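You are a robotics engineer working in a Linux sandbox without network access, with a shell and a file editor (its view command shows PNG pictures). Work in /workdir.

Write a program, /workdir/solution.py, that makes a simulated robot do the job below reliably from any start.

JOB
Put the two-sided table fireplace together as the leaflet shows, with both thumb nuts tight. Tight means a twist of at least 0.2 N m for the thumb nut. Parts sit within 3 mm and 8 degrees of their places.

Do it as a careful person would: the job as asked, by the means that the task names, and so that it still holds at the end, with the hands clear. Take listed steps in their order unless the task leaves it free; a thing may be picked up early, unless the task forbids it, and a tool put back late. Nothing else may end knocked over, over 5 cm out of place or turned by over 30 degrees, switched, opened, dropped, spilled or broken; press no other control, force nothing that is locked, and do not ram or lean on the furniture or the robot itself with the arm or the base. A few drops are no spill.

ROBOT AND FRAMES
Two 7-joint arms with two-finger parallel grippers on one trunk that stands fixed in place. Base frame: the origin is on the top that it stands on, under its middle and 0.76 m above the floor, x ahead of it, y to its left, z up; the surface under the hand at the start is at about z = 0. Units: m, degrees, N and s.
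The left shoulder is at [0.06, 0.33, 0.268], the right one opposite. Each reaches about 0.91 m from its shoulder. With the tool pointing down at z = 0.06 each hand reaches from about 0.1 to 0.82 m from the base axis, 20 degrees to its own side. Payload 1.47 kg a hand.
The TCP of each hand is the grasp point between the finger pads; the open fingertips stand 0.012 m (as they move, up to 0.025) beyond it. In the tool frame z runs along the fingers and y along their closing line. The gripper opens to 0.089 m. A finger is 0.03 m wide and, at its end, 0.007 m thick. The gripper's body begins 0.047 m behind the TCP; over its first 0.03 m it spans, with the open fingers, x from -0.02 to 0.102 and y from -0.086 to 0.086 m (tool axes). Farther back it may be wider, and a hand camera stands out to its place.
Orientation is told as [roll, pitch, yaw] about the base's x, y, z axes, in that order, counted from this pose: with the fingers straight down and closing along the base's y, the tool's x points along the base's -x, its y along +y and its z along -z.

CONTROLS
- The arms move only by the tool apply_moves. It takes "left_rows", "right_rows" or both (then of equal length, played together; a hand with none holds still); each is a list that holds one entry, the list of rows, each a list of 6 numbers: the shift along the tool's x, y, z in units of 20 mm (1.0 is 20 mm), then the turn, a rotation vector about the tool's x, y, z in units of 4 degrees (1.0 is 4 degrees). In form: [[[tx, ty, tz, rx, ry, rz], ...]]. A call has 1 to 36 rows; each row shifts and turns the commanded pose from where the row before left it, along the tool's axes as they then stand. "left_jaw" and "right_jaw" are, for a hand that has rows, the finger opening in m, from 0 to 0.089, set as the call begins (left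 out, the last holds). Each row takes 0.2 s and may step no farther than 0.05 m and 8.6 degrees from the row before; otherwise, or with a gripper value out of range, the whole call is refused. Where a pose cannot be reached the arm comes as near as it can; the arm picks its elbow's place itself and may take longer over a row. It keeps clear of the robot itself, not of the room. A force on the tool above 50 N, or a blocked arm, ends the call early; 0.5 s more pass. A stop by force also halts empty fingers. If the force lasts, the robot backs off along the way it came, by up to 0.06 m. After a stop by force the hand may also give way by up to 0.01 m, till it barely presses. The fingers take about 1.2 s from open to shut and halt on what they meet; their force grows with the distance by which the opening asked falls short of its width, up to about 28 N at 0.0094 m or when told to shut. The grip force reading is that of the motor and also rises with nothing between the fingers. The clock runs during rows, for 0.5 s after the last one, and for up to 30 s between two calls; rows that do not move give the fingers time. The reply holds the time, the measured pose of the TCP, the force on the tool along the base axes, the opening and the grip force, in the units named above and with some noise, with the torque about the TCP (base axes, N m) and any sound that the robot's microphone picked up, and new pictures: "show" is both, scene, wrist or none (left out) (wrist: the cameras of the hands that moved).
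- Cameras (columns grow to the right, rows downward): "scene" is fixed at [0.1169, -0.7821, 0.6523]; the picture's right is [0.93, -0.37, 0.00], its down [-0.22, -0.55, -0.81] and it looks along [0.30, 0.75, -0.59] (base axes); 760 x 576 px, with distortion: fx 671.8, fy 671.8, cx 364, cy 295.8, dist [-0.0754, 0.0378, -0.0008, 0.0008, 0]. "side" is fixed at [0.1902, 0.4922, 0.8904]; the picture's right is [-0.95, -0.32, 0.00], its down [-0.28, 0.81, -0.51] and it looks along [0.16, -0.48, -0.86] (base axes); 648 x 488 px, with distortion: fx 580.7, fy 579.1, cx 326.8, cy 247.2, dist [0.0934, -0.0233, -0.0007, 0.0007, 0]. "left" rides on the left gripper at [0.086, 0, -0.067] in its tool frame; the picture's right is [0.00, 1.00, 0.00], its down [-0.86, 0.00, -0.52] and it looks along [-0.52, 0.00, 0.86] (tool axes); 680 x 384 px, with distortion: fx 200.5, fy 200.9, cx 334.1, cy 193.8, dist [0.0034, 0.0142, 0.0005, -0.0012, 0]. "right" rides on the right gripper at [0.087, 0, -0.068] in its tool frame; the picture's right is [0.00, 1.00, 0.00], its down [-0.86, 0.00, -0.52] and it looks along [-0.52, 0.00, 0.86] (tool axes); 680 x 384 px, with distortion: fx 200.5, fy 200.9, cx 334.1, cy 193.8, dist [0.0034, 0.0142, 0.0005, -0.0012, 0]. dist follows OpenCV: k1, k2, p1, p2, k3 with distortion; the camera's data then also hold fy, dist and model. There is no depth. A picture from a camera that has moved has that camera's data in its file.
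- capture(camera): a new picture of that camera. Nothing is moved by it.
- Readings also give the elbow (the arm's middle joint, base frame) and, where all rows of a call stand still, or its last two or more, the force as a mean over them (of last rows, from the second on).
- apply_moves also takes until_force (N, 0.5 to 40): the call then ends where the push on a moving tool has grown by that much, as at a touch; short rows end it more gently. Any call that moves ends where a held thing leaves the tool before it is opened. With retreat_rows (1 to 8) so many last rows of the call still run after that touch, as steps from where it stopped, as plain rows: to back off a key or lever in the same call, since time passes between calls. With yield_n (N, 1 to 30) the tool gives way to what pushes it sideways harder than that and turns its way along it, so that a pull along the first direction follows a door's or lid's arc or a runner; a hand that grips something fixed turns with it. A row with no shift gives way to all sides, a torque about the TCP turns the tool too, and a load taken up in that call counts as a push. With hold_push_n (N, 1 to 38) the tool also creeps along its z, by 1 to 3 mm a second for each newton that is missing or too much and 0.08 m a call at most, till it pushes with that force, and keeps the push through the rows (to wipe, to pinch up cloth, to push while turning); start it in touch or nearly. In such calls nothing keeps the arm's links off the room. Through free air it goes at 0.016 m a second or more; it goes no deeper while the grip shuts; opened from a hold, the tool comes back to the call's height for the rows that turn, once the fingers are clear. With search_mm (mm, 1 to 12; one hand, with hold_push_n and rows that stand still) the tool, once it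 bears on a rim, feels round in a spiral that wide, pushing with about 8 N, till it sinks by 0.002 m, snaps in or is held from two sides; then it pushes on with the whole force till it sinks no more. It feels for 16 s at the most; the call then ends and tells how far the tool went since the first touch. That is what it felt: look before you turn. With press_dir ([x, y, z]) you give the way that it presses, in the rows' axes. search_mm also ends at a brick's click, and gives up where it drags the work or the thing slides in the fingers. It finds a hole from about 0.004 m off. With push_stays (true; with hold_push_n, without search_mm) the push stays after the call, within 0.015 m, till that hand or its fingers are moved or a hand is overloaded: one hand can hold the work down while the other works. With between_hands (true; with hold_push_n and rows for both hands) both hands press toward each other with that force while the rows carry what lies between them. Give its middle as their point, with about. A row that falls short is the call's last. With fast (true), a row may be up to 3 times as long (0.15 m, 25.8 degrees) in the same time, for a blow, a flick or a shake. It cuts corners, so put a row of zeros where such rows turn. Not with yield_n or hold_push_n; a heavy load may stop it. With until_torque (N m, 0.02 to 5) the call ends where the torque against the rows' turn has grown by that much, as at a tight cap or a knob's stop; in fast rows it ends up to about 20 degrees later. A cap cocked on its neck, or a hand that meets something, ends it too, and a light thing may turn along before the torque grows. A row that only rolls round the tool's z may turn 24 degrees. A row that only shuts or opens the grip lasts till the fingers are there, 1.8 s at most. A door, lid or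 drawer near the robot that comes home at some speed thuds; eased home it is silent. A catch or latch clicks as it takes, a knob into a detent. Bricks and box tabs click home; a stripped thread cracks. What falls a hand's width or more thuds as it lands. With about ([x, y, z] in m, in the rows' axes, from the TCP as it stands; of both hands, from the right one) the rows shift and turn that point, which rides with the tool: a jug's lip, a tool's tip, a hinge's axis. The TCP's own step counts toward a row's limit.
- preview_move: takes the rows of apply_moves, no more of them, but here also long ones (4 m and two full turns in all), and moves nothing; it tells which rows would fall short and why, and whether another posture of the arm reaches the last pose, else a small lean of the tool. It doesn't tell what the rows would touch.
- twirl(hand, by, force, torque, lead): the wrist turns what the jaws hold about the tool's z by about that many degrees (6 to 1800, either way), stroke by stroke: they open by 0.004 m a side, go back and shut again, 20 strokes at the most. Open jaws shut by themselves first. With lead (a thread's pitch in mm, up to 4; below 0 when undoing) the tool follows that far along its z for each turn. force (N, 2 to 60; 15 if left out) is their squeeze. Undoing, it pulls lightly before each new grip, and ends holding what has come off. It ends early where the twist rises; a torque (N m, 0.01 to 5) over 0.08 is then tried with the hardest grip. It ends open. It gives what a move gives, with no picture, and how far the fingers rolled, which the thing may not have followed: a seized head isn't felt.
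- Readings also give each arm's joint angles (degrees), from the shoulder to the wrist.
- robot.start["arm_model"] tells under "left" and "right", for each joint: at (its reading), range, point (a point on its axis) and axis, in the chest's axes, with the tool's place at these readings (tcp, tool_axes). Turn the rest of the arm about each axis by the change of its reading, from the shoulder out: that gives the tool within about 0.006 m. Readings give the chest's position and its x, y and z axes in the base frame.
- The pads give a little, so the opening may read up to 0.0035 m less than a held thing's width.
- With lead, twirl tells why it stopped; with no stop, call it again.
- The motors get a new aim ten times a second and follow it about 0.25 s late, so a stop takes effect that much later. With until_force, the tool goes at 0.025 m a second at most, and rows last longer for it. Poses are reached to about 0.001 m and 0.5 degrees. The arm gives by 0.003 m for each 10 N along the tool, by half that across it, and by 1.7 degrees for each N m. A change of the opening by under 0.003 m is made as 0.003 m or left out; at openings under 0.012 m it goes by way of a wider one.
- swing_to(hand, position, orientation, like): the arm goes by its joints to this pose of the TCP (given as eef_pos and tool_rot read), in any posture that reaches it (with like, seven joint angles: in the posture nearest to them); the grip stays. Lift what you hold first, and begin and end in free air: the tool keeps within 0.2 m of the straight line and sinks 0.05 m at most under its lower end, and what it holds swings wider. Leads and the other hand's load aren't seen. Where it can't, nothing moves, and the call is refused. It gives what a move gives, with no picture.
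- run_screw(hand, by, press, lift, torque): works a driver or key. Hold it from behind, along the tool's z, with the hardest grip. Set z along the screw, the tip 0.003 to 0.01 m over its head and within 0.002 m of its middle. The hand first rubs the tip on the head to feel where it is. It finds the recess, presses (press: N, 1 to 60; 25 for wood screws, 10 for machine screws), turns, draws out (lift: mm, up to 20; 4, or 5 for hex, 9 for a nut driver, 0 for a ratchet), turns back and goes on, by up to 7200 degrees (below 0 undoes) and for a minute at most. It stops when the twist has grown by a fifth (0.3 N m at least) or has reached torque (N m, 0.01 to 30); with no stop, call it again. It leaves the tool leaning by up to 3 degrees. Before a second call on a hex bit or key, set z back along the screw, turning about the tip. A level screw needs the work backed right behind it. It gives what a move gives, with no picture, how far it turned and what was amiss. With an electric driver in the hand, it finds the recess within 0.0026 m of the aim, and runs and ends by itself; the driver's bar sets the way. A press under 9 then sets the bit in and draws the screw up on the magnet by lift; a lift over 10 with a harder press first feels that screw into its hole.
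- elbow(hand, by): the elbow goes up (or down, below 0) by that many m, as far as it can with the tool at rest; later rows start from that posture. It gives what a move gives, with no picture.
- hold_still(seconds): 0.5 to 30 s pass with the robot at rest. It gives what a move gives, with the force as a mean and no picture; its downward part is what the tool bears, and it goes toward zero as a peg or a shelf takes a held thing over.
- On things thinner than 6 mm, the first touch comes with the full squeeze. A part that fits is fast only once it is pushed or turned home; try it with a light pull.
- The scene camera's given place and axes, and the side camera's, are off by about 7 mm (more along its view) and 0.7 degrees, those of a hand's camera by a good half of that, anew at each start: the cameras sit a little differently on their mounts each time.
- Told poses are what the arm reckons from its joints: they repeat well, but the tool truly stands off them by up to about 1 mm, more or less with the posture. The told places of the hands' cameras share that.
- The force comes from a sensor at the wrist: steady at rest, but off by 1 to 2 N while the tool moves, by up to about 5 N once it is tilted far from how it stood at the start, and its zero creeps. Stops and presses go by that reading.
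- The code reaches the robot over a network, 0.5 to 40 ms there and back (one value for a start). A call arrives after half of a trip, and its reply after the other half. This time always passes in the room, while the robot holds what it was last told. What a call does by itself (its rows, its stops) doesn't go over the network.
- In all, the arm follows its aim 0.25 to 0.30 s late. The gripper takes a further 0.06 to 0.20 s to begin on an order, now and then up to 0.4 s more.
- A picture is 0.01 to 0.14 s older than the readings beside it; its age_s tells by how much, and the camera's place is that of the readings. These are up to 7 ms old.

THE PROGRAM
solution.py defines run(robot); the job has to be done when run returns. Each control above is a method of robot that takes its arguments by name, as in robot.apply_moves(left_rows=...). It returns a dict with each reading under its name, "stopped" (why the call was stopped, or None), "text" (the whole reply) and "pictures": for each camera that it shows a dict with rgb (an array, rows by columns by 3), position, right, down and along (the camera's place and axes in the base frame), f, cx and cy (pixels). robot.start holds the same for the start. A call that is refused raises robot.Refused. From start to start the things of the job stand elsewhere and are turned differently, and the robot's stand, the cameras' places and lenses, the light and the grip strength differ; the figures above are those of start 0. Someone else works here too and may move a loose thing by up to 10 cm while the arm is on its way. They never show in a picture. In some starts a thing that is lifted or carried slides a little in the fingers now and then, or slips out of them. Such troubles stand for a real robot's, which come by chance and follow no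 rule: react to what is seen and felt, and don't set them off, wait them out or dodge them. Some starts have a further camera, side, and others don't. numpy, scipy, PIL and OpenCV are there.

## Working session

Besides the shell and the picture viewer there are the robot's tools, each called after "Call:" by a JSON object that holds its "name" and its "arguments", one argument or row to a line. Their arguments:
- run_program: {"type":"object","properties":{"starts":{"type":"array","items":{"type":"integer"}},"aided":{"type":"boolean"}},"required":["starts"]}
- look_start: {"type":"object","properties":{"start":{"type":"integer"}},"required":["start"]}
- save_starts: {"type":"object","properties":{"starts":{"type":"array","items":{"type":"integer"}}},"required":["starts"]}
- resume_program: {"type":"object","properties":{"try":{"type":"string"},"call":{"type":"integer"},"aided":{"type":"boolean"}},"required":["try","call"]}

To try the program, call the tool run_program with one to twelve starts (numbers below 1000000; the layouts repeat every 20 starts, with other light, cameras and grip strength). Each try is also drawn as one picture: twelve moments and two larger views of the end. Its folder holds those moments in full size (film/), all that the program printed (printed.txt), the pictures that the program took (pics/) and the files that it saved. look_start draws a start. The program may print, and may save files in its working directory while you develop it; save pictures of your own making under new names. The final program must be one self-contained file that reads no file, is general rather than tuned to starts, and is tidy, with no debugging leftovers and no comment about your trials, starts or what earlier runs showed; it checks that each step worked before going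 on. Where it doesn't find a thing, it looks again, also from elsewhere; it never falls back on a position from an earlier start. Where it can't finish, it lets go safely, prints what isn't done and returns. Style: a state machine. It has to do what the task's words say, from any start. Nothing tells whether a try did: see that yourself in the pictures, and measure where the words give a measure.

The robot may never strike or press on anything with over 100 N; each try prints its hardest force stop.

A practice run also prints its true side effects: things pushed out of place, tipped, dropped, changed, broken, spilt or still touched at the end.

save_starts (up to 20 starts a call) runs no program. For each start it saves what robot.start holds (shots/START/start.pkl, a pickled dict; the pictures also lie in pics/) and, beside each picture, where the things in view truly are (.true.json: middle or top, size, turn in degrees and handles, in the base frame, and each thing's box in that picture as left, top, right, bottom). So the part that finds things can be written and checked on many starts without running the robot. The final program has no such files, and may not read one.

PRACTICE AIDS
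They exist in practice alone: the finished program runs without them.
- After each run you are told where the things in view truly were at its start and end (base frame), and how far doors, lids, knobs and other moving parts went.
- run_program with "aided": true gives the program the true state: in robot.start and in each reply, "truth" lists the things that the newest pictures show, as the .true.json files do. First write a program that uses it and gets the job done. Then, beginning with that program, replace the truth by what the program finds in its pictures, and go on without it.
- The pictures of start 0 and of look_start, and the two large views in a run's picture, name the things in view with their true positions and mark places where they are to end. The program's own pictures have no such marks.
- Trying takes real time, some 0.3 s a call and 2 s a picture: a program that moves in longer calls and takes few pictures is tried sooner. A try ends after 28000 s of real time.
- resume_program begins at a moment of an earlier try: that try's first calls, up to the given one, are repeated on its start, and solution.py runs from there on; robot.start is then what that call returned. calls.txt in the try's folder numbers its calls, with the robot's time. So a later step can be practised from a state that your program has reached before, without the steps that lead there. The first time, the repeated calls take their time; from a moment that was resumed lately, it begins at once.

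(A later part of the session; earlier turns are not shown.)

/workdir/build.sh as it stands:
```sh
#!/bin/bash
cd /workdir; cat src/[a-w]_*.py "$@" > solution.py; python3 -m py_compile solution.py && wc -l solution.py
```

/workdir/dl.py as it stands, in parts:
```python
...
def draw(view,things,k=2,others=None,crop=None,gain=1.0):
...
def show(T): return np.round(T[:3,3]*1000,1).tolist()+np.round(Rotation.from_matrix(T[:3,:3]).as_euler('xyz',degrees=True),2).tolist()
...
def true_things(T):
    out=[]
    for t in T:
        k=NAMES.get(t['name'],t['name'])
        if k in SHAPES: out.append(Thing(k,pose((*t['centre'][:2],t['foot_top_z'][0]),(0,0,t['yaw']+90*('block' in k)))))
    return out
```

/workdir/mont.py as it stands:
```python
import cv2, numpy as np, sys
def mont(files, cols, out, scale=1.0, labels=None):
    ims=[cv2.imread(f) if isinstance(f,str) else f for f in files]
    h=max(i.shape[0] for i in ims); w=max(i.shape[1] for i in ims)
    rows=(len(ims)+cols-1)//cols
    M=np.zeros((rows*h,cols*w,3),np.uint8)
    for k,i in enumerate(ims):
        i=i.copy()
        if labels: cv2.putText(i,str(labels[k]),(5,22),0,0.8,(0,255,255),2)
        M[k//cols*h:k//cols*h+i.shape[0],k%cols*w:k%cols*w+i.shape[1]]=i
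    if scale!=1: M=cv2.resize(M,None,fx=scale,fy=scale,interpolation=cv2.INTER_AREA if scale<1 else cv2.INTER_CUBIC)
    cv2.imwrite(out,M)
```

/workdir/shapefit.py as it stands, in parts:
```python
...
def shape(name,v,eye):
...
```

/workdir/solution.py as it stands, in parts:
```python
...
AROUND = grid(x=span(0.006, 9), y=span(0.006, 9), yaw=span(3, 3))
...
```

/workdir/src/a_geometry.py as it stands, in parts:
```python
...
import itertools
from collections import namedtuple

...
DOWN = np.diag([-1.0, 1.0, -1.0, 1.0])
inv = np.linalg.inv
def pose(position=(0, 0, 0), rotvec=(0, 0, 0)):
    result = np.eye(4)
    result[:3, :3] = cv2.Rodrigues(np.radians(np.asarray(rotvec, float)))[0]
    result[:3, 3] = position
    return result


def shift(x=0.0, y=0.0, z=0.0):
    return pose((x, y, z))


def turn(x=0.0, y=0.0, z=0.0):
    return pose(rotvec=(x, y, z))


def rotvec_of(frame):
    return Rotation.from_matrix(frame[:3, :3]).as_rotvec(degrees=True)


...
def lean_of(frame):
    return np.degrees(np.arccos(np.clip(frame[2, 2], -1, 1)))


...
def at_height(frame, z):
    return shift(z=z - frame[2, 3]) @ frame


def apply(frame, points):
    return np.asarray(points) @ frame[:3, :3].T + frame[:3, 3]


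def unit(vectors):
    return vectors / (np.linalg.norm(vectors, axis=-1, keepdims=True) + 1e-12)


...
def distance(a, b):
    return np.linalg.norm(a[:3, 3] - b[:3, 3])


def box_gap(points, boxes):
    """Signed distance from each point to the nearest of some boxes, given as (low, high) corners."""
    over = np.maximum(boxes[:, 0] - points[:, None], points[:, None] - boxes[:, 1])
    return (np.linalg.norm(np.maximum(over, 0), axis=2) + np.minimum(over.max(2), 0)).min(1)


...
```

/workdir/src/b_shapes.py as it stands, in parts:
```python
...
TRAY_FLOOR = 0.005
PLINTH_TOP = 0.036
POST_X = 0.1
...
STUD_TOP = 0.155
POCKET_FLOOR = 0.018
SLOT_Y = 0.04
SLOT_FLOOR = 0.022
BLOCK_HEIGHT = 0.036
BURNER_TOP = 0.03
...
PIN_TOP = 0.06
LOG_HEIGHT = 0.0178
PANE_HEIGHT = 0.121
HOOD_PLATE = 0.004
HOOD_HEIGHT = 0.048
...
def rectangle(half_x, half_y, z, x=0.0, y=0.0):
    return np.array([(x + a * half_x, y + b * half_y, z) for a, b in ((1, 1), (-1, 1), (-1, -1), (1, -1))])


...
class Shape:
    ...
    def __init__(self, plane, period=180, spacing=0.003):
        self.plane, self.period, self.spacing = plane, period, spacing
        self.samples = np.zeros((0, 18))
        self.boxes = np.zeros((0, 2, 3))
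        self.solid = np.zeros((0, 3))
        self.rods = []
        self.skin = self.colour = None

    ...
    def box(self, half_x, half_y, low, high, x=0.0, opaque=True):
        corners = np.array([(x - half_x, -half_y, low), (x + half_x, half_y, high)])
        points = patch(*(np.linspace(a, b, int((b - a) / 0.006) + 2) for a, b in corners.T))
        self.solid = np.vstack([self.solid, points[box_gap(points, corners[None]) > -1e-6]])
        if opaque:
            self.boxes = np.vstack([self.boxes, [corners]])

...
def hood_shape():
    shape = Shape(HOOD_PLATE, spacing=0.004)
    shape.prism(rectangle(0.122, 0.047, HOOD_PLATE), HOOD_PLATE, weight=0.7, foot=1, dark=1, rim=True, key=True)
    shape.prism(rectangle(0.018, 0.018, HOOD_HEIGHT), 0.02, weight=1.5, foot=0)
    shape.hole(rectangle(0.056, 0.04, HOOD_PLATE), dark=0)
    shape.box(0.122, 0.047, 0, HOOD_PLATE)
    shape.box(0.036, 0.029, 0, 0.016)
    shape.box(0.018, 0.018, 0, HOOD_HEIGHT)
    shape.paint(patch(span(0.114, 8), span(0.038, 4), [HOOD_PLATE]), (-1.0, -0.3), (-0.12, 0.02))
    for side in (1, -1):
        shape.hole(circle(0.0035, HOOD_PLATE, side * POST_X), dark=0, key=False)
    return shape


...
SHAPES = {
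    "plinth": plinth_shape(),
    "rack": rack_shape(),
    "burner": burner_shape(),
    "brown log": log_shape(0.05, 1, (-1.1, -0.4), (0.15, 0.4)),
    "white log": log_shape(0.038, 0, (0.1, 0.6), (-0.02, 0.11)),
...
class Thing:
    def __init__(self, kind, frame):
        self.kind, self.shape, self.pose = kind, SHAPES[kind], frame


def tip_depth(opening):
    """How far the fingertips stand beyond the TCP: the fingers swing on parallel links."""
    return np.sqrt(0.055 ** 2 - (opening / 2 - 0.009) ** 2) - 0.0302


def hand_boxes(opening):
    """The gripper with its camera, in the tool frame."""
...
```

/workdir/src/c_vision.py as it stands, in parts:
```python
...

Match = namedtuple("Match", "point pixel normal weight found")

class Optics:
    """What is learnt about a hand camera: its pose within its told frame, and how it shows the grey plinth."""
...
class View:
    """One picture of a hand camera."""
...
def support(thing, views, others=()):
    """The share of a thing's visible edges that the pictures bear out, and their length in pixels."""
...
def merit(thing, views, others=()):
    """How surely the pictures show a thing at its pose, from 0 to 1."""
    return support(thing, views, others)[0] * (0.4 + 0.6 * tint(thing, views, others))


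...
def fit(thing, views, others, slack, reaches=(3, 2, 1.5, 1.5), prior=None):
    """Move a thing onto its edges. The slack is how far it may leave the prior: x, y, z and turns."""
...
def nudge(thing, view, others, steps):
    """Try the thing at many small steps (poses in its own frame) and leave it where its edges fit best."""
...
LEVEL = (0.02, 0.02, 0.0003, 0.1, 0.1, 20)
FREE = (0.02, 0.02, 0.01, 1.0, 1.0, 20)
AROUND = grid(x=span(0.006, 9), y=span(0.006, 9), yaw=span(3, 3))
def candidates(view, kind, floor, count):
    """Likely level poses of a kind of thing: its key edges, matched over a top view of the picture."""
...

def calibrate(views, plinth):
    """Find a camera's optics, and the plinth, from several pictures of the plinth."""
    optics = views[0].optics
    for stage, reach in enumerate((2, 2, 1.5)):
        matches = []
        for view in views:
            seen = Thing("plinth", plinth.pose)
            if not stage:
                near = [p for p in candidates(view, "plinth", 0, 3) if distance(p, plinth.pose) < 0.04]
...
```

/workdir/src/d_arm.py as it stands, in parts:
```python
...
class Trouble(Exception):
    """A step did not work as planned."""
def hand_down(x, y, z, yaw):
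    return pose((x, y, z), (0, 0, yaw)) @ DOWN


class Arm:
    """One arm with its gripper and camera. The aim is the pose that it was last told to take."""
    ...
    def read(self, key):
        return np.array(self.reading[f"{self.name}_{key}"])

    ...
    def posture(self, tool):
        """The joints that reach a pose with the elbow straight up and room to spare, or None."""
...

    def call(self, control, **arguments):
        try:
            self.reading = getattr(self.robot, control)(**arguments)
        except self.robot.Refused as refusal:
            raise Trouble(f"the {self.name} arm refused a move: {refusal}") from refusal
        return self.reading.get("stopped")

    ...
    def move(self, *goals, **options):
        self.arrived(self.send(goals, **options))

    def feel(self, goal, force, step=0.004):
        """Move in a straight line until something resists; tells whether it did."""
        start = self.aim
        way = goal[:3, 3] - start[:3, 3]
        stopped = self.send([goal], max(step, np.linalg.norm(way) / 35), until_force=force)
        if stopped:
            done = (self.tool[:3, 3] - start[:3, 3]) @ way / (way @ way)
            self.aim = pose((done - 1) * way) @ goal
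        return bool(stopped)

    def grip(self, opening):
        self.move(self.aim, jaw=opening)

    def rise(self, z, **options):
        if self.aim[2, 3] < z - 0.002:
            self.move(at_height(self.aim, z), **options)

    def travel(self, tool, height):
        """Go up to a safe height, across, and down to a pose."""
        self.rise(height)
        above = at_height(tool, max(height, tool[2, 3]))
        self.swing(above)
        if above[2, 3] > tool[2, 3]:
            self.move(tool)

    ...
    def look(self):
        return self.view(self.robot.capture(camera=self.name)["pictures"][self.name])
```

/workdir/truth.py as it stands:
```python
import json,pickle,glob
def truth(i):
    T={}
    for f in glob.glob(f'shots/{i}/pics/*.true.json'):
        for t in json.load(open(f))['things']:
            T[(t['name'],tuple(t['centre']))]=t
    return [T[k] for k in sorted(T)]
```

```bash
cd /workdir && python3 - <<'E'
p='src/b_shapes.py'; s=open(p).read()
s=s.replace("rectangle(0.056, 0.04, HOOD_PLATE)","rectangle(0.0575, 0.0414, HOOD_PLATE)").replace("rectangle(0.018, 0.018, HOOD_HEIGHT)","rectangle(0.017, 0.017, HOOD_HEIGHT)").replace("shape.box(0.018, 0.018, 0, HOOD_HEIGHT)","shape.box(0.017, 0.017, 0, HOOD_HEIGHT)")
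s=s.replace('''        self.kind, self.shape, self.pose = kind, SHAPES[kind], frame
''','''        self.kind, self.shape, self.pose = kind, SHAPES[kind], frame

    @property
    def solid(self):
        return apply(self.pose, self.shape.solid)

    def overlaps(self, other):
        return box_gap(apply(inv(self.pose), other.solid), self.shape.extent).min() < -0.0028
''')
s=s.replace('''        self.solid = np.zeros((0, 3))
''','''        self.solid = np.zeros((0, 3))
        self.extent = np.zeros((0, 2, 3))
''').replace('''        if opaque:
''','''        self.extent = np.vstack([self.extent, [corners]])
        if opaque:
''')
open(p,'w').write(s)

p='src/c_vision.py'; s=open(p).read()
s=s.replace('''def calibrate(''','''def guesses(kind, views, others, count):
    """Things of a kind that some pictures of one place may show, each with the pictures."""
    found = []
    for view in views:
        for frame in candidates(view, kind, TRAY_FLOOR, count):
            thing = Thing(kind, frame)
            if not any(distance(frame, other.pose) < 0.003 for other, _ in found):
                fit(thing, views, others, RESTING, (4, 3, 2, 1.5))
                found.append((thing, views))
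    return found


def pick_out(found, wanted, others):
    """The best guesses that do not overlap, up to the wanted number of each kind."""
    chosen, wanted = [], Counter(wanted)
    while True:
        known = others + chosen
        found = [(thing, views) for thing, views in found
                 if wanted[thing.kind] and not any(thing.overlaps(o) or o.overlaps(thing) for o in known)]
        marks = [merit(thing, views, known) for thing, views in found]
        if not marks or max(marks) < SURE:
            return chosen
        best, views = found[np.argmax(marks)]
        fit(best, views, known, RESTING)
        chosen.append(best)
        wanted[best.kind] -= 1
        found = [guess for guess, mark in zip(found, marks) if mark > SURE / 2 and guess[0] is not best]


def calibrate(''').replace('''FREE = (''','''RESTING = (0.02, 0.02, 0.002, 0.1, 0.1, 20)
FREE = (''').replace('''Match = namedtuple(''','''SURE = 0.42

Match = namedtuple(''')
open(p,'w').write(s)
p='src/a_geometry.py'; s=open(p).read()
s=s.replace("import namedtuple","import Counter, namedtuple")
open(p,'w').write(s)
E
cat > src/e_plan.py <<'E'
# ---------------------------------------------------------------------------------------------
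# The leaflet's steps, and how to take hold of their parts
# ---------------------------------------------------------------------------------------------

Step = namedtuple("Step", "kind base place entry")
Grasp = namedtuple("Grasp", "frame width cost")
Plan = namedtuple("Plan", "arm part grasp spin opening")


def leaflet():
    """Each step's part, the thing it goes on, its pose on that thing, and the height at which it enters."""
    steps = [Step("burner", "plinth", shift(z=POCKET_FLOOR), PLINTH_TOP),
             Step("brown log", "burner", shift(z=BURNER_TOP), PIN_TOP),
             Step("white log", "burner", shift(z=BURNER_TOP + LOG_HEIGHT), PIN_TOP)]
    for level, stone in enumerate(("sandstone block", "slate block", "sandstone block")):
        height = PLINTH_TOP + level * BLOCK_HEIGHT
        steps += [Step(stone, "plinth", pose((x, 0, height), (0, 0, 90)), STUD_TOP) for x in (POST_X, -POST_X)]
    steps += [Step("glass pane", "plinth", shift(y=y, z=SLOT_FLOOR), PLINTH_TOP) for y in (SLOT_Y, -SLOT_Y)]
    hood = PLINTH_TOP + 3 * BLOCK_HEIGHT
    steps.append(Step("hood", "plinth", shift(z=hood), STUD_TOP))
    return steps + [Step("thumb nut", "plinth", shift(x=x, z=hood + HOOD_PLATE), STUD_TOP) for x in (POST_X, -POST_X)]


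def grasps(width, yaws, *ways):
    """Tool poses in a part's frame. A way is the fingertips' height and offset, the hand's tilt, and a cost."""
    return [Grasp(turn(z=yaw) @ pose((offset, 0, tips), (0, tilt, 0)) @ DOWN @ shift(z=-tip_depth(width)), width, cost)
            for yaw in yaws for tips, offset, tilt, cost in ways]


BLOCK_GRASPS = (grasps(0.04, (0, 180), (0.018, 0, 0, 0), (0.018, 0.012, 0, 1), (0.014, 0.016, 15, 2))
                + grasps(0.056, (90, 270), (0.018, 0, 0, 1), (0.018, 0.008, 0, 2), (0.014, 0.016, 15, 5)))
LOG_GRASPS = grasps(0.02, (0, 180), (0.005, 0.024, 0, 0))
GRASPS = {
    "burner": grasps(0.034, (0, 180), (0.021, 0.024, 0, 0)),
    "brown log": LOG_GRASPS,
    "white log": LOG_GRASPS,
    "sandstone block": BLOCK_GRASPS,
    "slate block": BLOCK_GRASPS,
    "glass pane": grasps(0.006, (0, 180), (PANE_HEIGHT - 0.014, 0, 0, 0)),
    "hood": grasps(0.034, (90, 270), (0.032, 0, 0, 0)) + grasps(0.034, (0, 180), (0.032, 0, 0, 2)),
    "thumb nut": grasps(0.026, range(0, 360, 20), (0.006, 0, 0, 0)),
}
RELEASE_GAP = 0.008


def clearance(tool, opening, points):
    """The least distance from the hand to some points, up to a centimetre."""
    local, boxes = apply(inv(tool), points), hand_boxes(opening)
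    near = box_gap(local, np.array([[boxes[:, 0].min(0), boxes[:, 1].max(0)]])) < 0.01
    return min(box_gap(local[near], boxes).min(), 0.01) if near.any() else 0.01


def tightness(gap):
    return np.inf if gap < 0.0005 else 12 * max(0.0, 1 - gap / 0.006) ** 2


def plans(arms, parts, target, things, middle):
    """Every workable way to bring one of the parts to the target, with its cost."""
    kind = parts[0].kind
    spins = (0, 180) if SHAPES[kind].period else range(0, 360, 40)
    everything = np.vstack([thing.solid for thing in things])
    for arm, grasp in itertools.product(arms, GRASPS[kind]):
        places = []
        for spin in spins:
            tool = target @ turn(z=spin) @ grasp.frame
            cost = tightness(clearance(tool, grasp.width + RELEASE_GAP, everything))
            if cost < np.inf and arm.reaches(tool):
                places.append((cost + abs(arm.posture(tool)[6]) / 180, spin))
        for part in parts if places else ():
            tool = part.pose @ grasp.frame
            if not arm.reaches(tool):
                continue
            around = np.vstack([thing.solid for thing in things if thing is not part])
            tight, gap = min((tightness(min(clearance(tool, grasp.width + gap, around), gap / 2)), gap)
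                             for gap in (0.008, 0.012, 0.016))
            outward = tool[:3, 0] @ unit(tool[:3, 3] - middle)
            across = arm.side * (tool[1, 3] - middle[1]) < 0
            cost = grasp.cost + tight + 2 * max(outward, 0) + 3 * across + min(places)[0]
            if cost < np.inf:
                yield cost, Plan(arm, part, grasp, min(places)[1], grasp.width + gap)


E
python3 - <<'E'
p='/workdir/src/d_arm.py'; s=open(p).read()
s=s.replace('''    def call(self, control''','''    def reaches(self, tool):
        """Whether the hand can take a pose, and come to it from above."""
        return self.posture(tool) is not None and self.posture(at_height(tool, max(tool[2, 3], 0.3))) is not None

    def call(self, control''')
open(p,'w').write(s)
E
cat > t7.py <<'E'
exec(open('dl.py').read())
from truth import truth
PL={0:(.42,-.035)}
class R: pass
for s in range(20):
    R.start=pickle.load(open(f'shots/{s}/start.pkl','rb')); arms=[Arm(R,n) for n in('left','right')]
    TT=[t for t in true_things(truth(s)) if t.kind!='plinth']
    best=[]
    for a in arms:
        v=a.view(R.start['pictures'][a.name])
        for p in candidates(v,'plinth',0,3):
            t=Thing('plinth',p);fit(t,[v],(),FREE,(5,4,3,2,2));best.append((merit(t,[v]),p))
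    best.sort(key=lambda b:-b[0]); p=best[0][1]
    P=Thing('plinth',pose((round((p[0,3]-.02)/.05)*.05+.02,round((p[1,3]-.015)/.05)*.05+.015,0),(0,0,-90))); PL[s]=P.pose
    racks=[Thing('rack',t.pose) for t in TT if t.kind=='glass pane']
    loose=list(TT); done=[]; line=f'{s} {best[0][0]:.2f}/{best[2][0]:.2f} {P.pose[:2,3]} '; t0=time.time()
    for st in leaflet():
        base=P if st.base=='plinth' else done[0]
        tg=base.pose@st.place
        o=sorted(plans(arms,[t for t in loose if t.kind==st.kind],tg,[P]+loose+done+racks,P.pose[:3,3]),key=lambda x:x[0])
        if not o: line+='NONE '; part=[t for t in loose if t.kind==st.kind][0]
        else:
            c,pl=o[0]; part=pl.part; line+=f"{pl.arm.name[0]}{c:.0f}{'t' if lean_of(pl.grasp.frame@DOWN)>1 else ''}{'w' if pl.grasp.width>.05 else ''} "
        loose.remove(part); part.pose=tg; done.append(part)
    print(line,round(time.time()-t0))
pickle.dump(PL,open('v/plinths.pkl','wb'))
E
time python3 t7.py
```

```text
0 0.87/0.47 [ 0.42 -0.04] l3 l0 r0 l3t l3t l0 l0 l0 r3 r0 r0 r0 r0 NONE  4
1 0.84/0.53 [ 0.37 -0.09] l3 l0 l3 l3t l3t l0 l0 l0 l4t r1 r1 r0 r0 NONE  4
2 0.87/0.46 [ 0.37 -0.04] l5 l0 l3 l3t l4t l0 r3 l0 r4w r0 r0 r0 r0 l3  4
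3 0.86/0.47 [ 0.42 -0.09] l3 l0 r1 l3t l3t l0 l0 l0 l0 r1 r1 r0 r0 r0  4
4 0.85/0.48 [ 0.37 -0.04] l5 l0 r1 l3t l3t l0 r3 l0 r3 r0 r0 r0 r0 l3  4
5 0.86/0.58 [ 0.42 -0.09] l2 l0 r1 l3t l3t l0 l0 l0 r3 r1 r1 r0 r0 NONE  4
6 0.86/0.33 [0.42 0.01] l2 l0 r0 l3t l3t l0 r3 l0 r7t r0 r0 r0 r0 r0  4
7 0.86/0.48 [ 0.37 -0.04] l3 l0 r1 l3t l3t l0 l0 l0 r3 r0 r0 r0 r0 l3  4
8 0.83/0.47 [ 0.42 -0.09] l2 l0 r1 l3t l3t l0 l0 l0 l0 r1 r1 r0 r0 NONE  3
9 0.87/0.32 [ 0.37 -0.04] l3 l0 r1 l3t l3t l2 r3 l0 r3 r0 r0 r0 r0 l3  3
10 0.85/0.50 [0.42 0.07] l2 l1 r0 l3t l3t l0 l4t l0 l1w r0 r0 r0 r0 r0  3
11 0.81/0.43 [ 0.42 -0.09] l2 l0 NONE l3t l3t l0 l0 l0 l3 r1 r1 r0 r0 NONE  4
12 0.86/0.55 [ 0.42 -0.14] l3 l0 NONE l3t l3t l2t l0 l2t l0 r1 r1 r0 r0 NONE  3
13 0.86/0.50 [ 0.37 -0.04] l3 l0 r1 l3t l3t l2 r3 l0 r3 r0 r0 r0 r0 l3  3
14 0.86/0.49 [ 0.42 -0.04] l3 l0 r0 l3t l3t l0 l0 l0 r3 r0 r1 r0 r0 r0  3
15 0.88/0.49 [ 0.37 -0.04] l2 l0 r1 l3t l3t l2t r3 l0 r3 r0 r0 r0 r0 l3  4
16 0.86/0.50 [0.42 0.01] l3 l0 r0 l3t l3t l0 l0 l0 l1w r0 r0 r0 r0 l3  4
17 0.88/0.55 [ 0.37 -0.04] l3 l0 r1 l3t l5t r3 l5t l0 r4w r0 r0 r0 r0 l3  4
18 0.86/0.56 [ 0.42 -0.09] l3 l0 r1 l3t l3t l0 l1 l0 l0 r1 r1 r0 r0 NONE  4
19 0.86/0.53 [ 0.37 -0.04] l3 l0 r1 l3t l3t l0 r3 l0 r3 r0 r0 r0 r0 l3  4
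real	1m58.325s
user	1m56.739s
sys	0m1.113s
```

```bash
cd /workdir && cat > t8.py <<'E'
exec(open('dl.py').read())
from truth import truth
class R: pass
R.start=pickle.load(open(f'shots/0/start.pkl','rb')); arms=[Arm(R,n) for n in('left','right')]
print(arms[1].limits.tolist())
for s in range(20):
    print(s,[(t['name'][:5],t['centre'][:2],round(float(np.hypot(t['centre'][0]-.06,t['centre'][1]+.33)),3),t['yaw'] if 'log' in t['name'] else '') for t in truth(s) if t['name'] in('thumb nut','white log') and np.hypot(t['centre'][0]-.06,t['centre'][1]+.33)<.25])
for r in np.arange(.18,.26,.01): print(round(r,2),arms[1].posture(hand_down(.06+r,-.33,.035,90)),arms[1].posture(hand_down(.06+r,-.33,.25,90)))
E
python3 t8.py
```

```text
[[-175.0, 175.0], [-116.0, 118.0], [-175.0, 175.0], [-3.0, 181.0], [-175.0, 175.0], [-95.0, 178.0], [-175.0, 175.0]]
0 [('thumb', [0.29, -0.259], 0.241, '')]
1 [('thumb', [0.258, -0.296], 0.201, ''), ('thumb', [0.3, -0.307], 0.241, ''), ('white', [0.169, -0.232], 0.147, 39.0)]
2 [('thumb', [0.203, -0.279], 0.152, ''), ('thumb', [0.278, -0.257], 0.23, ''), ('white', [0.245, -0.22], 0.215, 0.0)]
3 [('thumb', [0.291, -0.329], 0.231, ''), ('white', [0.295, -0.27], 0.243, 0.0)]
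4 [('thumb', [0.212, -0.269], 0.164, ''), ('thumb', [0.282, -0.269], 0.23, ''), ('white', [0.245, -0.22], 0.215, 0.0)]
5 [('thumb', [0.262, -0.319], 0.202, ''), ('white', [0.295, -0.27], 0.243, 0.0)]
6 [('thumb', [0.262, -0.219], 0.23, '')]
7 [('thumb', [0.212, -0.269], 0.164, ''), ('thumb', [0.282, -0.269], 0.23, ''), ('white', [0.245, -0.22], 0.215, 0.0)]
8 [('thumb', [0.258, -0.319], 0.198, ''), ('white', [0.293, -0.272], 0.24, -2.0)]
9 [('thumb', [0.212, -0.269], 0.164, ''), ('thumb', [0.282, -0.269], 0.23, ''), ('white', [0.245, -0.22], 0.215, 0.0)]
10 []
11 [('thumb', [0.258, -0.353], 0.199, ''), ('thumb', [0.3, -0.343], 0.24, ''), ('white', [0.292, -0.305], 0.233, -1.0)]
12 [('thumb', [0.262, -0.369], 0.206, ''), ('white', [0.295, -0.32], 0.235, 0.0)]
13 [('thumb', [0.212, -0.269], 0.164, ''), ('thumb', [0.282, -0.269], 0.23, ''), ('white', [0.245, -0.22], 0.215, 0.0)]
14 []
15 [('thumb', [0.212, -0.269], 0.164, ''), ('white', [0.245, -0.22], 0.215, 0.0)]
16 [('thumb', [0.241, -0.21], 0.217, '')]
17 [('thumb', [0.212, -0.269], 0.164, ''), ('thumb', [0.282, -0.269], 0.23, ''), ('white', [0.245, -0.22], 0.215, 0.0)]
18 [('thumb', [0.262, -0.319], 0.202, ''), ('white', [0.295, -0.27], 0.243, 0.0)]
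19 [('thumb', [0.212, -0.269], 0.164, ''), ('thumb', [0.282, -0.269], 0.23, ''), ('white', [0.245, -0.22], 0.215, 0.0)]
0.18 None [  0.   -64.79   0.   158.35   0.    86.44  90.  ]
0.19 None [  0.  -62.1   0.  157.5   0.   84.6  90. ]
0.2 None [  0.   -59.44   0.   156.6    0.    82.84  90.  ]
0.21 None [  0.   -56.81   0.   155.63   0.    81.18  90.  ]
0.22 None [  0.   -54.22   0.   154.6    0.    79.62  90.  ]
0.23 [ -0.   -22.02   0.   176.97  -0.    25.05  90.  ] [  0.   -51.67   0.   153.52   0.    78.15  90.  ]
0.24 [ -0.   -19.43  -0.   175.04  -0.    24.39  90.  ] [  0.   -49.16   0.   152.38   0.    76.78  90.  ]
0.25 [ -0.   -17.03   0.   173.12  -0.    23.92  90.  ] [  0.   -46.69   0.   151.19   0.    75.5   90.  ]
0.26 [ -0.   -14.79   0.   171.2   -0.    23.6   90.  ] [  0.   -44.27   0.   149.96   0.    74.31  90.  ]
```

```bash
cd /workdir
python3 - <<'E'
p='/workdir/src/e_plan.py'; s=open(p).read()
a=s.index('def grasps('); b=s.index('RELEASE_GAP')
s=s[:a]+'''def grasps(width, yaws, tips, offset=0.0, tilt=0, roll=0, cost=0):
    """Tool poses in a part's frame, by the fingertips' height and offset and the hand's tilt.

    A roll leans the hand sideways for the taking alone: the squeeze then sets the part square to the pads.
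    """
    hand = DOWN @ shift(z=-tip_depth(width))
    spots = [turn(z=yaw) @ pose((offset, 0, tips), (0, tilt, 0)) for yaw in yaws]
    return [Grasp(spot @ hand, spot @ turn(x=roll) @ hand, width, cost) for spot in spots]


ALONG, ACROSS, ANY = (0, 180), (90, 270), range(0, 360, 20)
BLOCK_GRASPS = (grasps(0.04, ALONG, 0.018) + grasps(0.04, ALONG, 0.018, 0.012, cost=1)
                + grasps(0.04, ALONG, 0.014, 0.016, 15, cost=2) + grasps(0.056, ACROSS, 0.018, cost=1)
                + grasps(0.056, ACROSS, 0.018, 0.008, cost=2) + grasps(0.056, ACROSS, 0.014, 0.016, 15, cost=5))
LOG_GRASPS = (grasps(0.02, ALONG, 0.005, 0.024) + grasps(0.02, ALONG, 0.006, 0.012, 8, cost=1)
              + grasps(0.02, ALONG, 0.006, -0.016, 6, cost=2))
GRASPS = {
    "burner": grasps(0.034, ALONG, 0.021, 0.024),
    "brown log": LOG_GRASPS,
    "white log": LOG_GRASPS,
    "sandstone block": BLOCK_GRASPS,
    "slate block": BLOCK_GRASPS,
    "glass pane": grasps(0.006, ALONG, PANE_HEIGHT - 0.014),
    "hood": grasps(0.034, ACROSS, 0.032) + grasps(0.034, ALONG, 0.032, cost=2),
    "thumb nut": (grasps(0.026, ANY, 0.006) + grasps(0.026, ANY, 0.006, roll=8, cost=2)
                  + grasps(0.026, ANY, 0.006, roll=-8, cost=2)),
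}
'''+s[b:]
s=s.replace('"frame width cost"','"hold take width cost"').replace("turn(z=spin) @ grasp.frame","turn(z=spin) @ grasp.hold").replace("part.pose @ grasp.frame","part.pose @ grasp.take")
open(p,'w').write(s)
p='/workdir/src/d_arm.py'; s=open(p).read()
s=s.replace('''    def feel(self''','''    def settle(self, goal):
        """Go to a pose, and on till the reading agrees with it closely."""
        self.move(goal, step=0.02)
        for _ in range(3):
            miss = goal[:3, 3] - self.tool[:3, 3]
            if np.hypot(*miss[:2]) < 0.00025:
                return
            self.move(pose(miss * (1, 1, 0)) @ self.aim)

    def feel(self''')
open(p,'w').write(s)
E
sed -i 's/grasp.frame/grasp.take/' t7.py
cat > src/f_job.py <<'E'
# ---------------------------------------------------------------------------------------------
# The job
# ---------------------------------------------------------------------------------------------

# Where a hand looks from: its camera's place ahead of and to its own side of the plinth, its height and yaw.
PLINTH_VIEWS = ((-0.06, -0.05, 0.21, 10), (0.0, -0.1, 0.3, 90), (0.07, 0.07, 0.21, 180))
TRAY_VIEWS = ((-0.04, 0.15, 0.26, 90), (0.08, 0.26, 0.26, 180))
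CAMERA_X = 0.086
IN_HAND = (0.003, 0.003, 0.001, 1.0, 1.0, 1.0)
NEAR = (0.003, 0.003, 0.001, 0.1, 0.1, 1.0)


class Job:
    """The state machine. Each state is a method that returns the next one."""

    def __init__(self, robot):
        self.robot = robot
        self.arms = [Arm(robot, "left"), Arm(robot, "right")]
        self.steps = leaflet()
        self.plinth = None
        self.loose, self.placed, self.racks = [], [], []
        self.plan = self.hold = None
        self.parked = set()

    def run(self):
        state = self.find_plinth
        while state:
            state = state()

    # What is known

    @property
    def things(self):
        return [self.plinth] + self.placed + self.loose + self.racks

    @property
    def scenery(self):
        """The things that may hide others."""
        return [self.plinth] + self.placed + self.loose

    @property
    def step(self):
        return self.steps[len(self.placed)]

    @property
    def base(self):
        return next(thing for thing in self.scenery if thing.kind == self.step.base)

    @property
    def target(self):
        return self.base.pose @ self.step.place

    @property
    def ceiling(self):
        """A height that is clear of everything on the table."""
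        held = self.plan.part if self.hold is not None else None
        return max(thing.solid[:, 2].max() for thing in self.things if thing is not held) + 0.025

    def missing(self):
        return Counter(step.kind for step in self.steps) - Counter(thing.kind for thing in self.placed + self.loose)

    # Getting about

    def park(self, arm):
        """Take a hand up and out to its own side."""
        if arm.name not in self.parked:
            bearing = np.arcsin(np.clip((arm.side * self.plinth.pose[1, 3] + 0.2) / 0.33, 0, 0.8))
            x, y = arm.points[0, :2] + 0.33 * np.array([np.cos(bearing), arm.side * np.sin(bearing)])
            arm.travel(hand_down(x, y, 0.42, 90 * arm.side), 0.3)
            self.parked.add(arm.name)

    def use(self, arm):
        self.park(next(other for other in self.arms if other is not arm))
        self.parked.discard(arm.name)

    def tour(self, arm, stations):
        self.use(arm)
        views = []
        for ahead, aside, z, yaw in stations:
            eye = self.plinth.pose[:2, 3] + (ahead, arm.side * aside)
            tool = hand_down(*eye, max(z, self.ceiling + 0.025), arm.side * yaw) @ shift(x=-CAMERA_X)
            arm.travel(tool, self.ceiling + 0.025)
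            views.append(arm.look())
        return views

    # States

    def find_plinth(self):
        found = []
        for arm in self.arms:
            view = arm.view(self.robot.start["pictures"][arm.name])
            for frame in candidates(view, "plinth", 0, 3):
                seen = Thing("plinth", frame)
                fit(seen, [view], (), FREE, (5, 4, 3, 2, 2))
                found.append((support(seen, [view])[0], frame))
        frame = max(found, key=lambda guess: guess[0])[1]
        self.plinth = Thing("plinth", frame @ turn(z=180 * (frame[0, 1] < 0)))
        return self.survey

    def survey(self):
        found = []
        for arm in self.arms:
            if not calibrate(self.tour(arm, PLINTH_VIEWS), self.plinth):
                raise Trouble("the plinth is not seen clearly")
            views = self.tour(arm, TRAY_VIEWS)
            for kind, count in self.missing().items():
                found += guesses(kind, views, self.scenery, count + 3)
        self.loose += pick_out(found, self.missing(), self.scenery)
        self.racks = [Thing("rack", thing.pose) for thing in self.loose if thing.kind == "glass pane"]
        return self.choose

    def choose(self):
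        if len(self.placed) == len(self.steps):
            return self.finish
        parts = [thing for thing in self.loose if thing.kind == self.step.kind]
        options = list(plans(self.arms, parts, self.target, self.things, self.plinth.pose[:3, 3]))
        self.plan = min(options, key=lambda option: option[0])[1]
        return self.approach

    def approach(self):
        """Look at the part from above and from close by, with the fingers opened for it."""
        arm, part, grasp, _, opening = self.plan
        self.use(arm)
        arm.travel(at_height(part.pose @ grasp.take, self.ceiling + 0.025), self.ceiling + 0.025)
        views = [arm.look()]
        nudge(part, views[0], self.scenery, AROUND)
        fit(part, views, self.scenery, NEAR)
        top = part.solid[:, 2].max()
        take = part.pose @ grasp.take
        arm.move(at_height(take, top + 0.012 + tip_depth(opening)), jaw=opening)
        views.append(arm.look())
        fit(part, views, self.scenery, NEAR)
        return self.grasp

    def grasp(self):
        arm, part, grasp, _, opening = self.plan
        take = part.pose @ grasp.take
        arm.settle(at_height(take, arm.aim[2, 3]))
        arm.feel(at_height(arm.aim, take[2, 3]), 3)
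        arm.grip(0)
        if abs(arm.opening - grasp.width + 0.001) > 0.003:
            raise Trouble(f"the fingers did not close on the {part.kind}")
        self.hold = shift(z=arm.tool[2, 3] - take[2, 3]) @ grasp.hold
        return self.carry

    def see_held(self, views):
        """Measure where the part sits in the hand."""
        arm, part = self.plan.arm, self.plan.part
        part.pose = arm.tool @ inv(self.hold)
        fit(part, views[-1:], (), IN_HAND)
        self.hold = inv(part.pose) @ arm.tool

    def goal(self):
        return self.target @ turn(z=self.plan.spin) @ self.hold

    def carry(self):
        arm, part = self.plan.arm, self.plan.part
        height = self.ceiling + self.hold[2, 3]
        arm.move(shift(z=0.02) @ arm.aim, step=0.01)
        arm.rise(height)
        goal = self.goal()
        back = pose(-0.06 * unit(goal[:3, 0] * (1, 1, 0))) @ at_height(goal, height)
        views = []
        arm.travel(back, height)
        views.append(arm.look())
        self.see_held(views)
        fit(self.base, views, self.scenery, NEAR)
        goal = self.goal()
        arm.move(at_height(goal, height), shift(z=self.step.entry - self.step.place[2, 3] + 0.008) @ goal, step=0.02)
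        views.append(arm.look())
        self.see_held(views)
        fit(self.base, views, self.scenery, NEAR)
        return self.insert

    def insert(self):
        arm = self.plan.arm
        goal = self.goal()
        arm.settle(shift(z=self.step.entry - self.step.place[2, 3] + 0.003) @ goal)
        arm.feel(at_height(arm.aim, goal[2, 3] - 0.012), 4)
        if arm.tool[2, 3] - goal[2, 3] > 0.004:
            raise Trouble("the part did not go in")
        return self.release

    def release(self):
        arm, part, grasp = self.plan[:3]
        part.pose = arm.tool @ inv(self.hold)
        arm.grip(grasp.width + RELEASE_GAP)
        self.hold = None
        self.loose.remove(part)
        self.placed.append(part)
        arm.move(shift(z=0.03) @ arm.aim, step=0.01)
        arm.rise(self.ceiling + 0.025)
        return self.choose

    def finish(self):
        for arm in self.arms:
            self.park(arm)


E
cat > src/g_run.py <<'E'
def run(robot):
    Job(robot).run()
E
cat > x_rec.py <<'E'


# ---- dev recorder
import pickle, time, traceback
class Rec:
    def __init__(s,robot): s.r=robot; s.start=robot.start; s.Refused=robot.Refused; s.log=[]; s.job=None; s.state=''; s.n=0
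    def __getattr__(s,name):
        def call(**a):
            r=getattr(s.r,name)(**a); s.n+=1; j=s.job
            e=dict(n=s.n,call=name,args=a,state=s.state,step=len(j.placed),reply={k:v for k,v in r.items() if k!='arm_model'})
            if name=='capture':
                arm=[x for x in j.arms if x.name==a['camera']][0]
                e.update(hand=arm.name,tool=arm.tool,opening=arm.opening,mount=arm.optics.mount,grey=arm.optics.grey,hold=j.hold,part=j.plan and j.plan.part.kind,things=[(t.kind,t.pose) for t in j.scenery if t])
            s.log.append(e); return r
        return call
def mm(T): return np.round(T[:3,3]*1000,1).tolist()+np.round(rotvec_of(T),1).tolist()
def snapshot(j):
    d={k:v for k,v in j.__dict__.items() if k not in('robot','arms','steps','plan')}
    def enc(v):
        if isinstance(v,Thing): return ('T',v.kind,v.pose)
        if isinstance(v,list): return [enc(x) for x in v]
        return v
    return dict(d={k:enc(v) for k,v in d.items()},arms=[(a.optics.mount,a.optics.grey,a.aim) for a in j.arms])
def restore(j,path,n):
    S=pickle.load(open(path,'rb'))[n]
    def dec(v):
        if isinstance(v,tuple) and len(v)==3 and isinstance(v[0],str) and v[0]=='T': return Thing(v[1],v[2])
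        if isinstance(v,list): return [dec(x) for x in v]
        return v
    for k,v in S['d'].items(): setattr(j,k,dec(v))
    for a,(m,g,aim) in zip(j.arms,S['arms']): a.optics.mount,a.optics.grey,a.aim=m,g,aim
def drive(robot,cls,resume=None):
    rec=Rec(robot); snaps={}
    if resume:
        rec.start=dict(pickle.load(open('/workdir/shots/0/start.pkl','rb')),**robot.start) if 'arm_model' not in robot.start else robot.start
    j=cls(rec); rec.job=j; state=j.find_plinth
    if resume: restore(j,f'/workdir/runs/{resume[0]}/snaps.pkl',resume[1]); state=j.choose; rec.n=resume[1]
    try:
        while state:
            rec.state=state.__name__
            if rec.state=='choose': snaps[rec.n]=snapshot(j); print(f'-- call {rec.n} step {len(j.placed)}')
            state=state()
    except Exception: print(traceback.format_exc()[-500:])
    pickle.dump(rec.log,open('log.pkl','wb')); pickle.dump(snaps,open('snaps.pkl','wb'))
E
cat > x_probe.py <<'E'
class Probe(Job):
    def grasp(s):
        a=s.plan.arm; f0=a.read('ft_force'); n=super().grasp()
        print(s.step.kind,a.name,'w',a.opening,'F',a.read('ft_force')-f0,'dz',round((s.hold[2,3]-s.plan.grasp.hold[2,3])*1e3,1),'z',round(s.plan.part.pose[2,3]*1e3,1)); s.f0=f0; return n
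    def insert(s):
        a=s.plan.arm; goal=s.goal(); rise=s.step.entry-s.step.place[2,3]
        print(' held',mm(s.plan.grasp.hold@inv(s.hold)),'wt',round((a.read('ft_force')-s.f0)[2],1))
        a.settle(shift(z=rise+.003)@goal); top=a.aim; f0=a.read('ft_force')
        for k,(dx,dy) in enumerate([(0,0)]+[(r*np.cos(t),r*np.sin(t)) for r in(.001,.002) for t in np.arange(6)*np.pi/3]):
            if k: a.move(at_height(a.aim,a.aim[2,3]+.003)); a.settle(shift(dx,dy)@at_height(top,a.aim[2,3]))
            st=a.feel(at_height(a.aim,goal[2,3]-.012),4)
            print('  in',np.round((a.tool[:3,3]-goal[:3,3])*1e3,1),st,np.round(a.read('ft_force')-f0,1))
            if a.tool[2,3]-goal[2,3]<(.004 if s.step.kind!='thumb nut' else rise-.0003): break
        else: raise Trouble('no')
        if s.step.kind=='thumb nut':
            for i in range(3):
                a.call('twirl',hand=a.name,by=1800,force=15,torque=.3,lead=1.0); print(a.reading['text'][:300].replace('\n',' '),np.round((a.tool[:3,3]-goal[:3,3])*1e3,1))
                if a.reading['stopped']: break
            a.aim=a.tool; return s.release
        a.move(shift(z=.002)@a.aim); mid=a.aim; res=[]
        for ax in (0,1):
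            d=unit(goal[:3,ax]*(1,1,0)); e=[]
            for sg in(1,-1):
                f1=a.read('ft_force'); a.feel(pose(sg*d*.003)@mid,1.0,step=.0003); e.append((a.tool[:3,3]-goal[:3,3])@d*1e3); e.append((a.read('ft_force')-f1)@d); a.move(mid)
            res.append(np.round(e,1).tolist())
        print('  walls',res)
        a.feel(at_height(a.aim,goal[2,3]-.012),3)
        return s.release
def run(robot): drive(robot,Probe)
E
./build.sh x_rec.py x_probe.py
```

```text
1186 solution.py
```

Call:
{"name": "run_program", "arguments": {
  "starts": [0]
}}

```text
start 0: the program ran to its end; ended at 182 s after 114 calls; force stops 0; side effects: fire burner is still touched; picture: runs/005_start0/film.png
truly, at the start (base frame, m): burner middle [0.458, 0.233, 0.035], turned -88.0 degrees; brown log middle [0.516, 0.233, 0.014], turned -92.0 degrees; white log middle [0.294, -0.213, 0.014], turned -1.0 degrees; sandstone block middle [0.26, 0.281, 0.023], turned -2.0 degrees; sandstone block middle [0.4, 0.185, 0.023], turned -1.0 degrees; slate block middle [0.26, 0.185, 0.023], turned 0.0 degrees; slate block middle [0.33, 0.281, 0.023], turned 1.0 degrees; sandstone block middle [0.4, 0.281, 0.023], turned 2.0 degrees; sandstone block middle [0.33, 0.185, 0.023], turned 3.0 degrees; glass pane middle [0.464, -0.211, 0.066], turned -1.0 degrees; glass pane middle [0.464, -0.253, 0.066], turned -1.0 degrees; fireplace hood middle [0.387, -0.349, 0.029], turned -1.0 degrees; thumb nut middle [0.29, -0.259, 0.013], turned 3.0 degrees; thumb nut middle [0.365, -0.213, 0.013], turned -73.0 degrees; kettle lid middle [0.534, 0.446, 0.215], turned to -0.0 degrees (shut 0.0, open 82.0); fireplace plinth middle [0.42, -0.035, 0.078], turned -90.0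 degrees
truly, at the end (base frame, m): burner middle [0.423, -0.039, 0.066], turned -90.0 degrees; brown log middle [0.516, 0.233, 0.014], turned -92.0 degrees; white log middle [0.294, -0.213, 0.014], turned -1.0 degrees; sandstone block middle [0.26, 0.281, 0.023], turned -2.0 degrees; sandstone block middle [0.4, 0.185, 0.023], turned -1.0 degrees; slate block middle [0.26, 0.185, 0.023], turned 0.0 degrees; slate block middle [0.33, 0.281, 0.023], turned 1.0 degrees; sandstone block middle [0.4, 0.281, 0.023], turned 2.0 degrees; sandstone block middle [0.33, 0.185, 0.023], turned 3.0 degrees; glass pane middle [0.464, -0.211, 0.066], turned -1.0 degrees; glass pane middle [0.464, -0.253, 0.066], turned -1.0 degrees; fireplace hood middle [0.387, -0.349, 0.029], turned -1.0 degrees; thumb nut middle [0.29, -0.259, 0.013], turned 3.0 degrees; thumb nut middle [0.365, -0.213, 0.013], turned -73.0 degrees; fireplace plinth middle [0.42, -0.035, 0.078], turned -90.0 degrees; leaflet middle [0.655, -0.035, 0.133], turned -90.0 degrees
truly, parts that move: kettle lid turns from 0 (shut) to 82 (open) degrees: -0 at the start, -0 to -0 on the way, -0 at the end
-- call 23 step 0
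burner left w 0.034 F [-1.3  0.6  3. ] dz 0.1 z 3.8
 held [0.1, 0.4, 0.7, 1.6, -0.2, 1.4] wt -1.7
  in [-0.1 -1.  17.5] True [ 0.   0.  -0.2]
  in [ 1.8 -0.6 17.4] True [-0.5  0.1  0.2]
  in [ 1.6  0.1 17.3] True [-0.1 -0.1  0. ]
  in [-0.3  0.  17.2] True [0.1 0.3 0.2]
  in [-0.8 -0.6 16.9] True [-0.2 -0.2 -0.3]
  in [ 0.1 -1.3 17.5] True [-0.1  0.5  0. ]
  in [ 0.7 -2.2 17.2] True [ 0.3 -0.2  0.2]
  in [ 3.  -0.8 17.1] True [ 0.3  0.2 -0.1]
  in [ 1.   1.3 17.2] True [ 0.1 -0.1  0. ]
  in [-0.2  1.4 17. ] True [ 0.  -0.1 -0.1]
  in [-1.3 -0.9 17. ] True [-0.2 -0.3  0. ]
  in [-0.7 -2.1 17.4] True [ 0.3 -0.2 -0.2]
  in [ 0.8 -3.5 17.4] True [ 0.5 -0.1 -0.1]
Traceback (most recent call last):
  File "solution.py", line 1155, in drive
    state=state()
  File "solution.py", line 1171, in insert
    else: raise Trouble('no')
          ^^^^^^^^^^^^^^^^^^^
<run_path>.Trouble: no
```

```bash
cd /workdir && cat >> dl.py <<'E'
def load(run):
    L=pickle.load(open(f'/workdir/runs/{run}/log.pkl','rb')); C=[]
    for e in L:
        if e['call']=='capture':
            o=Optics(); o.mount,o.grey=e['mount'],e['grey']
            e['view']=View(e['reply']['pictures'][e['hand']],e['tool'],e['opening'],o)
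            e['T']=[Thing(k,p) for k,p in e['things']]; C.append(e)
    return L,C
def zoom(view,things,others,box,k=4,gain=1.3):
    im=draw(view,things,k,others,None,gain); return im[box[1]*k:box[3]*k,box[0]*k:box[2]*k]
E
cat > t9.py <<'E'
exec(open('dl.py').read())
L,C=load('005_start0')
print([(e['n'],e['state']) for e in C]); print(show(C[-1]['mount']))
ims=[]
for e in C[-2:]:
    P=e['T'][0]; b=Thing('burner',e['tool']@inv(e['hold'])); v=e['view']
    print(show(P.pose),show(b.pose),e['opening'],show(e['tool']))
    fit(b,[v],(),IN_HAND); fit(P,[v],[b],NEAR); print(' ->',show(P.pose),show(b.pose),support(b,[v]),support(P,[v],[b]))
    ims.append(zoom(v,[P,b],[P,b],(215,0,455,300)))
mont(ims,2,'v/m.png')
E
python3 t9.py
```

```text
[(3, 'survey'), (5, 'survey'), (7, 'survey'), (9, 'survey'), (11, 'survey'), (15, 'survey'), (17, 'survey'), (19, 'survey'), (21, 'survey'), (23, 'survey'), (28, 'approach'), (30, 'approach'), (40, 'carry'), (42, 'carry')]
[-2.7, 4.4, -9.6, -0.01, 0.32, -1.15]
[420.3, -36.7, 0.0, -0.03, 0.06, -90.16] [419.8, 22.5, 180.0, 0.0, 0.1, 89.8] 0.034 [419.9, 46.6, 225.3, -180.0, -0.1, -90.2]
 -> [422.7, -36.5, 0.0, -0.04, 0.07, -88.68] [419.3, 24.1, 179.6, 1.4, -2.09, 90.76] (np.float64(0.5987693041379368), np.float64(1083.262169328561)) (np.float64(0.8568883242500692), np.float64(677.4544432085811))
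[422.7, -36.5, 0.0, -0.04, 0.07, -88.68] [422.4, -36.7, 43.6, 0.04, 0.03, 91.31] 0.034 [421.7, -12.5, 88.4, -178.6, -2.2, -89.7]
 -> [420.7, -35.2, 0.7, 0.02, 0.1, -88.37] [422.6, -38.1, 44.8, 0.29, 1.99, 91.69] (np.float64(0.7646060403124019), np.float64(1091.8860431234743)) (np.float64(0.7518093808527114), np.float64(1006.6399981131157))
```

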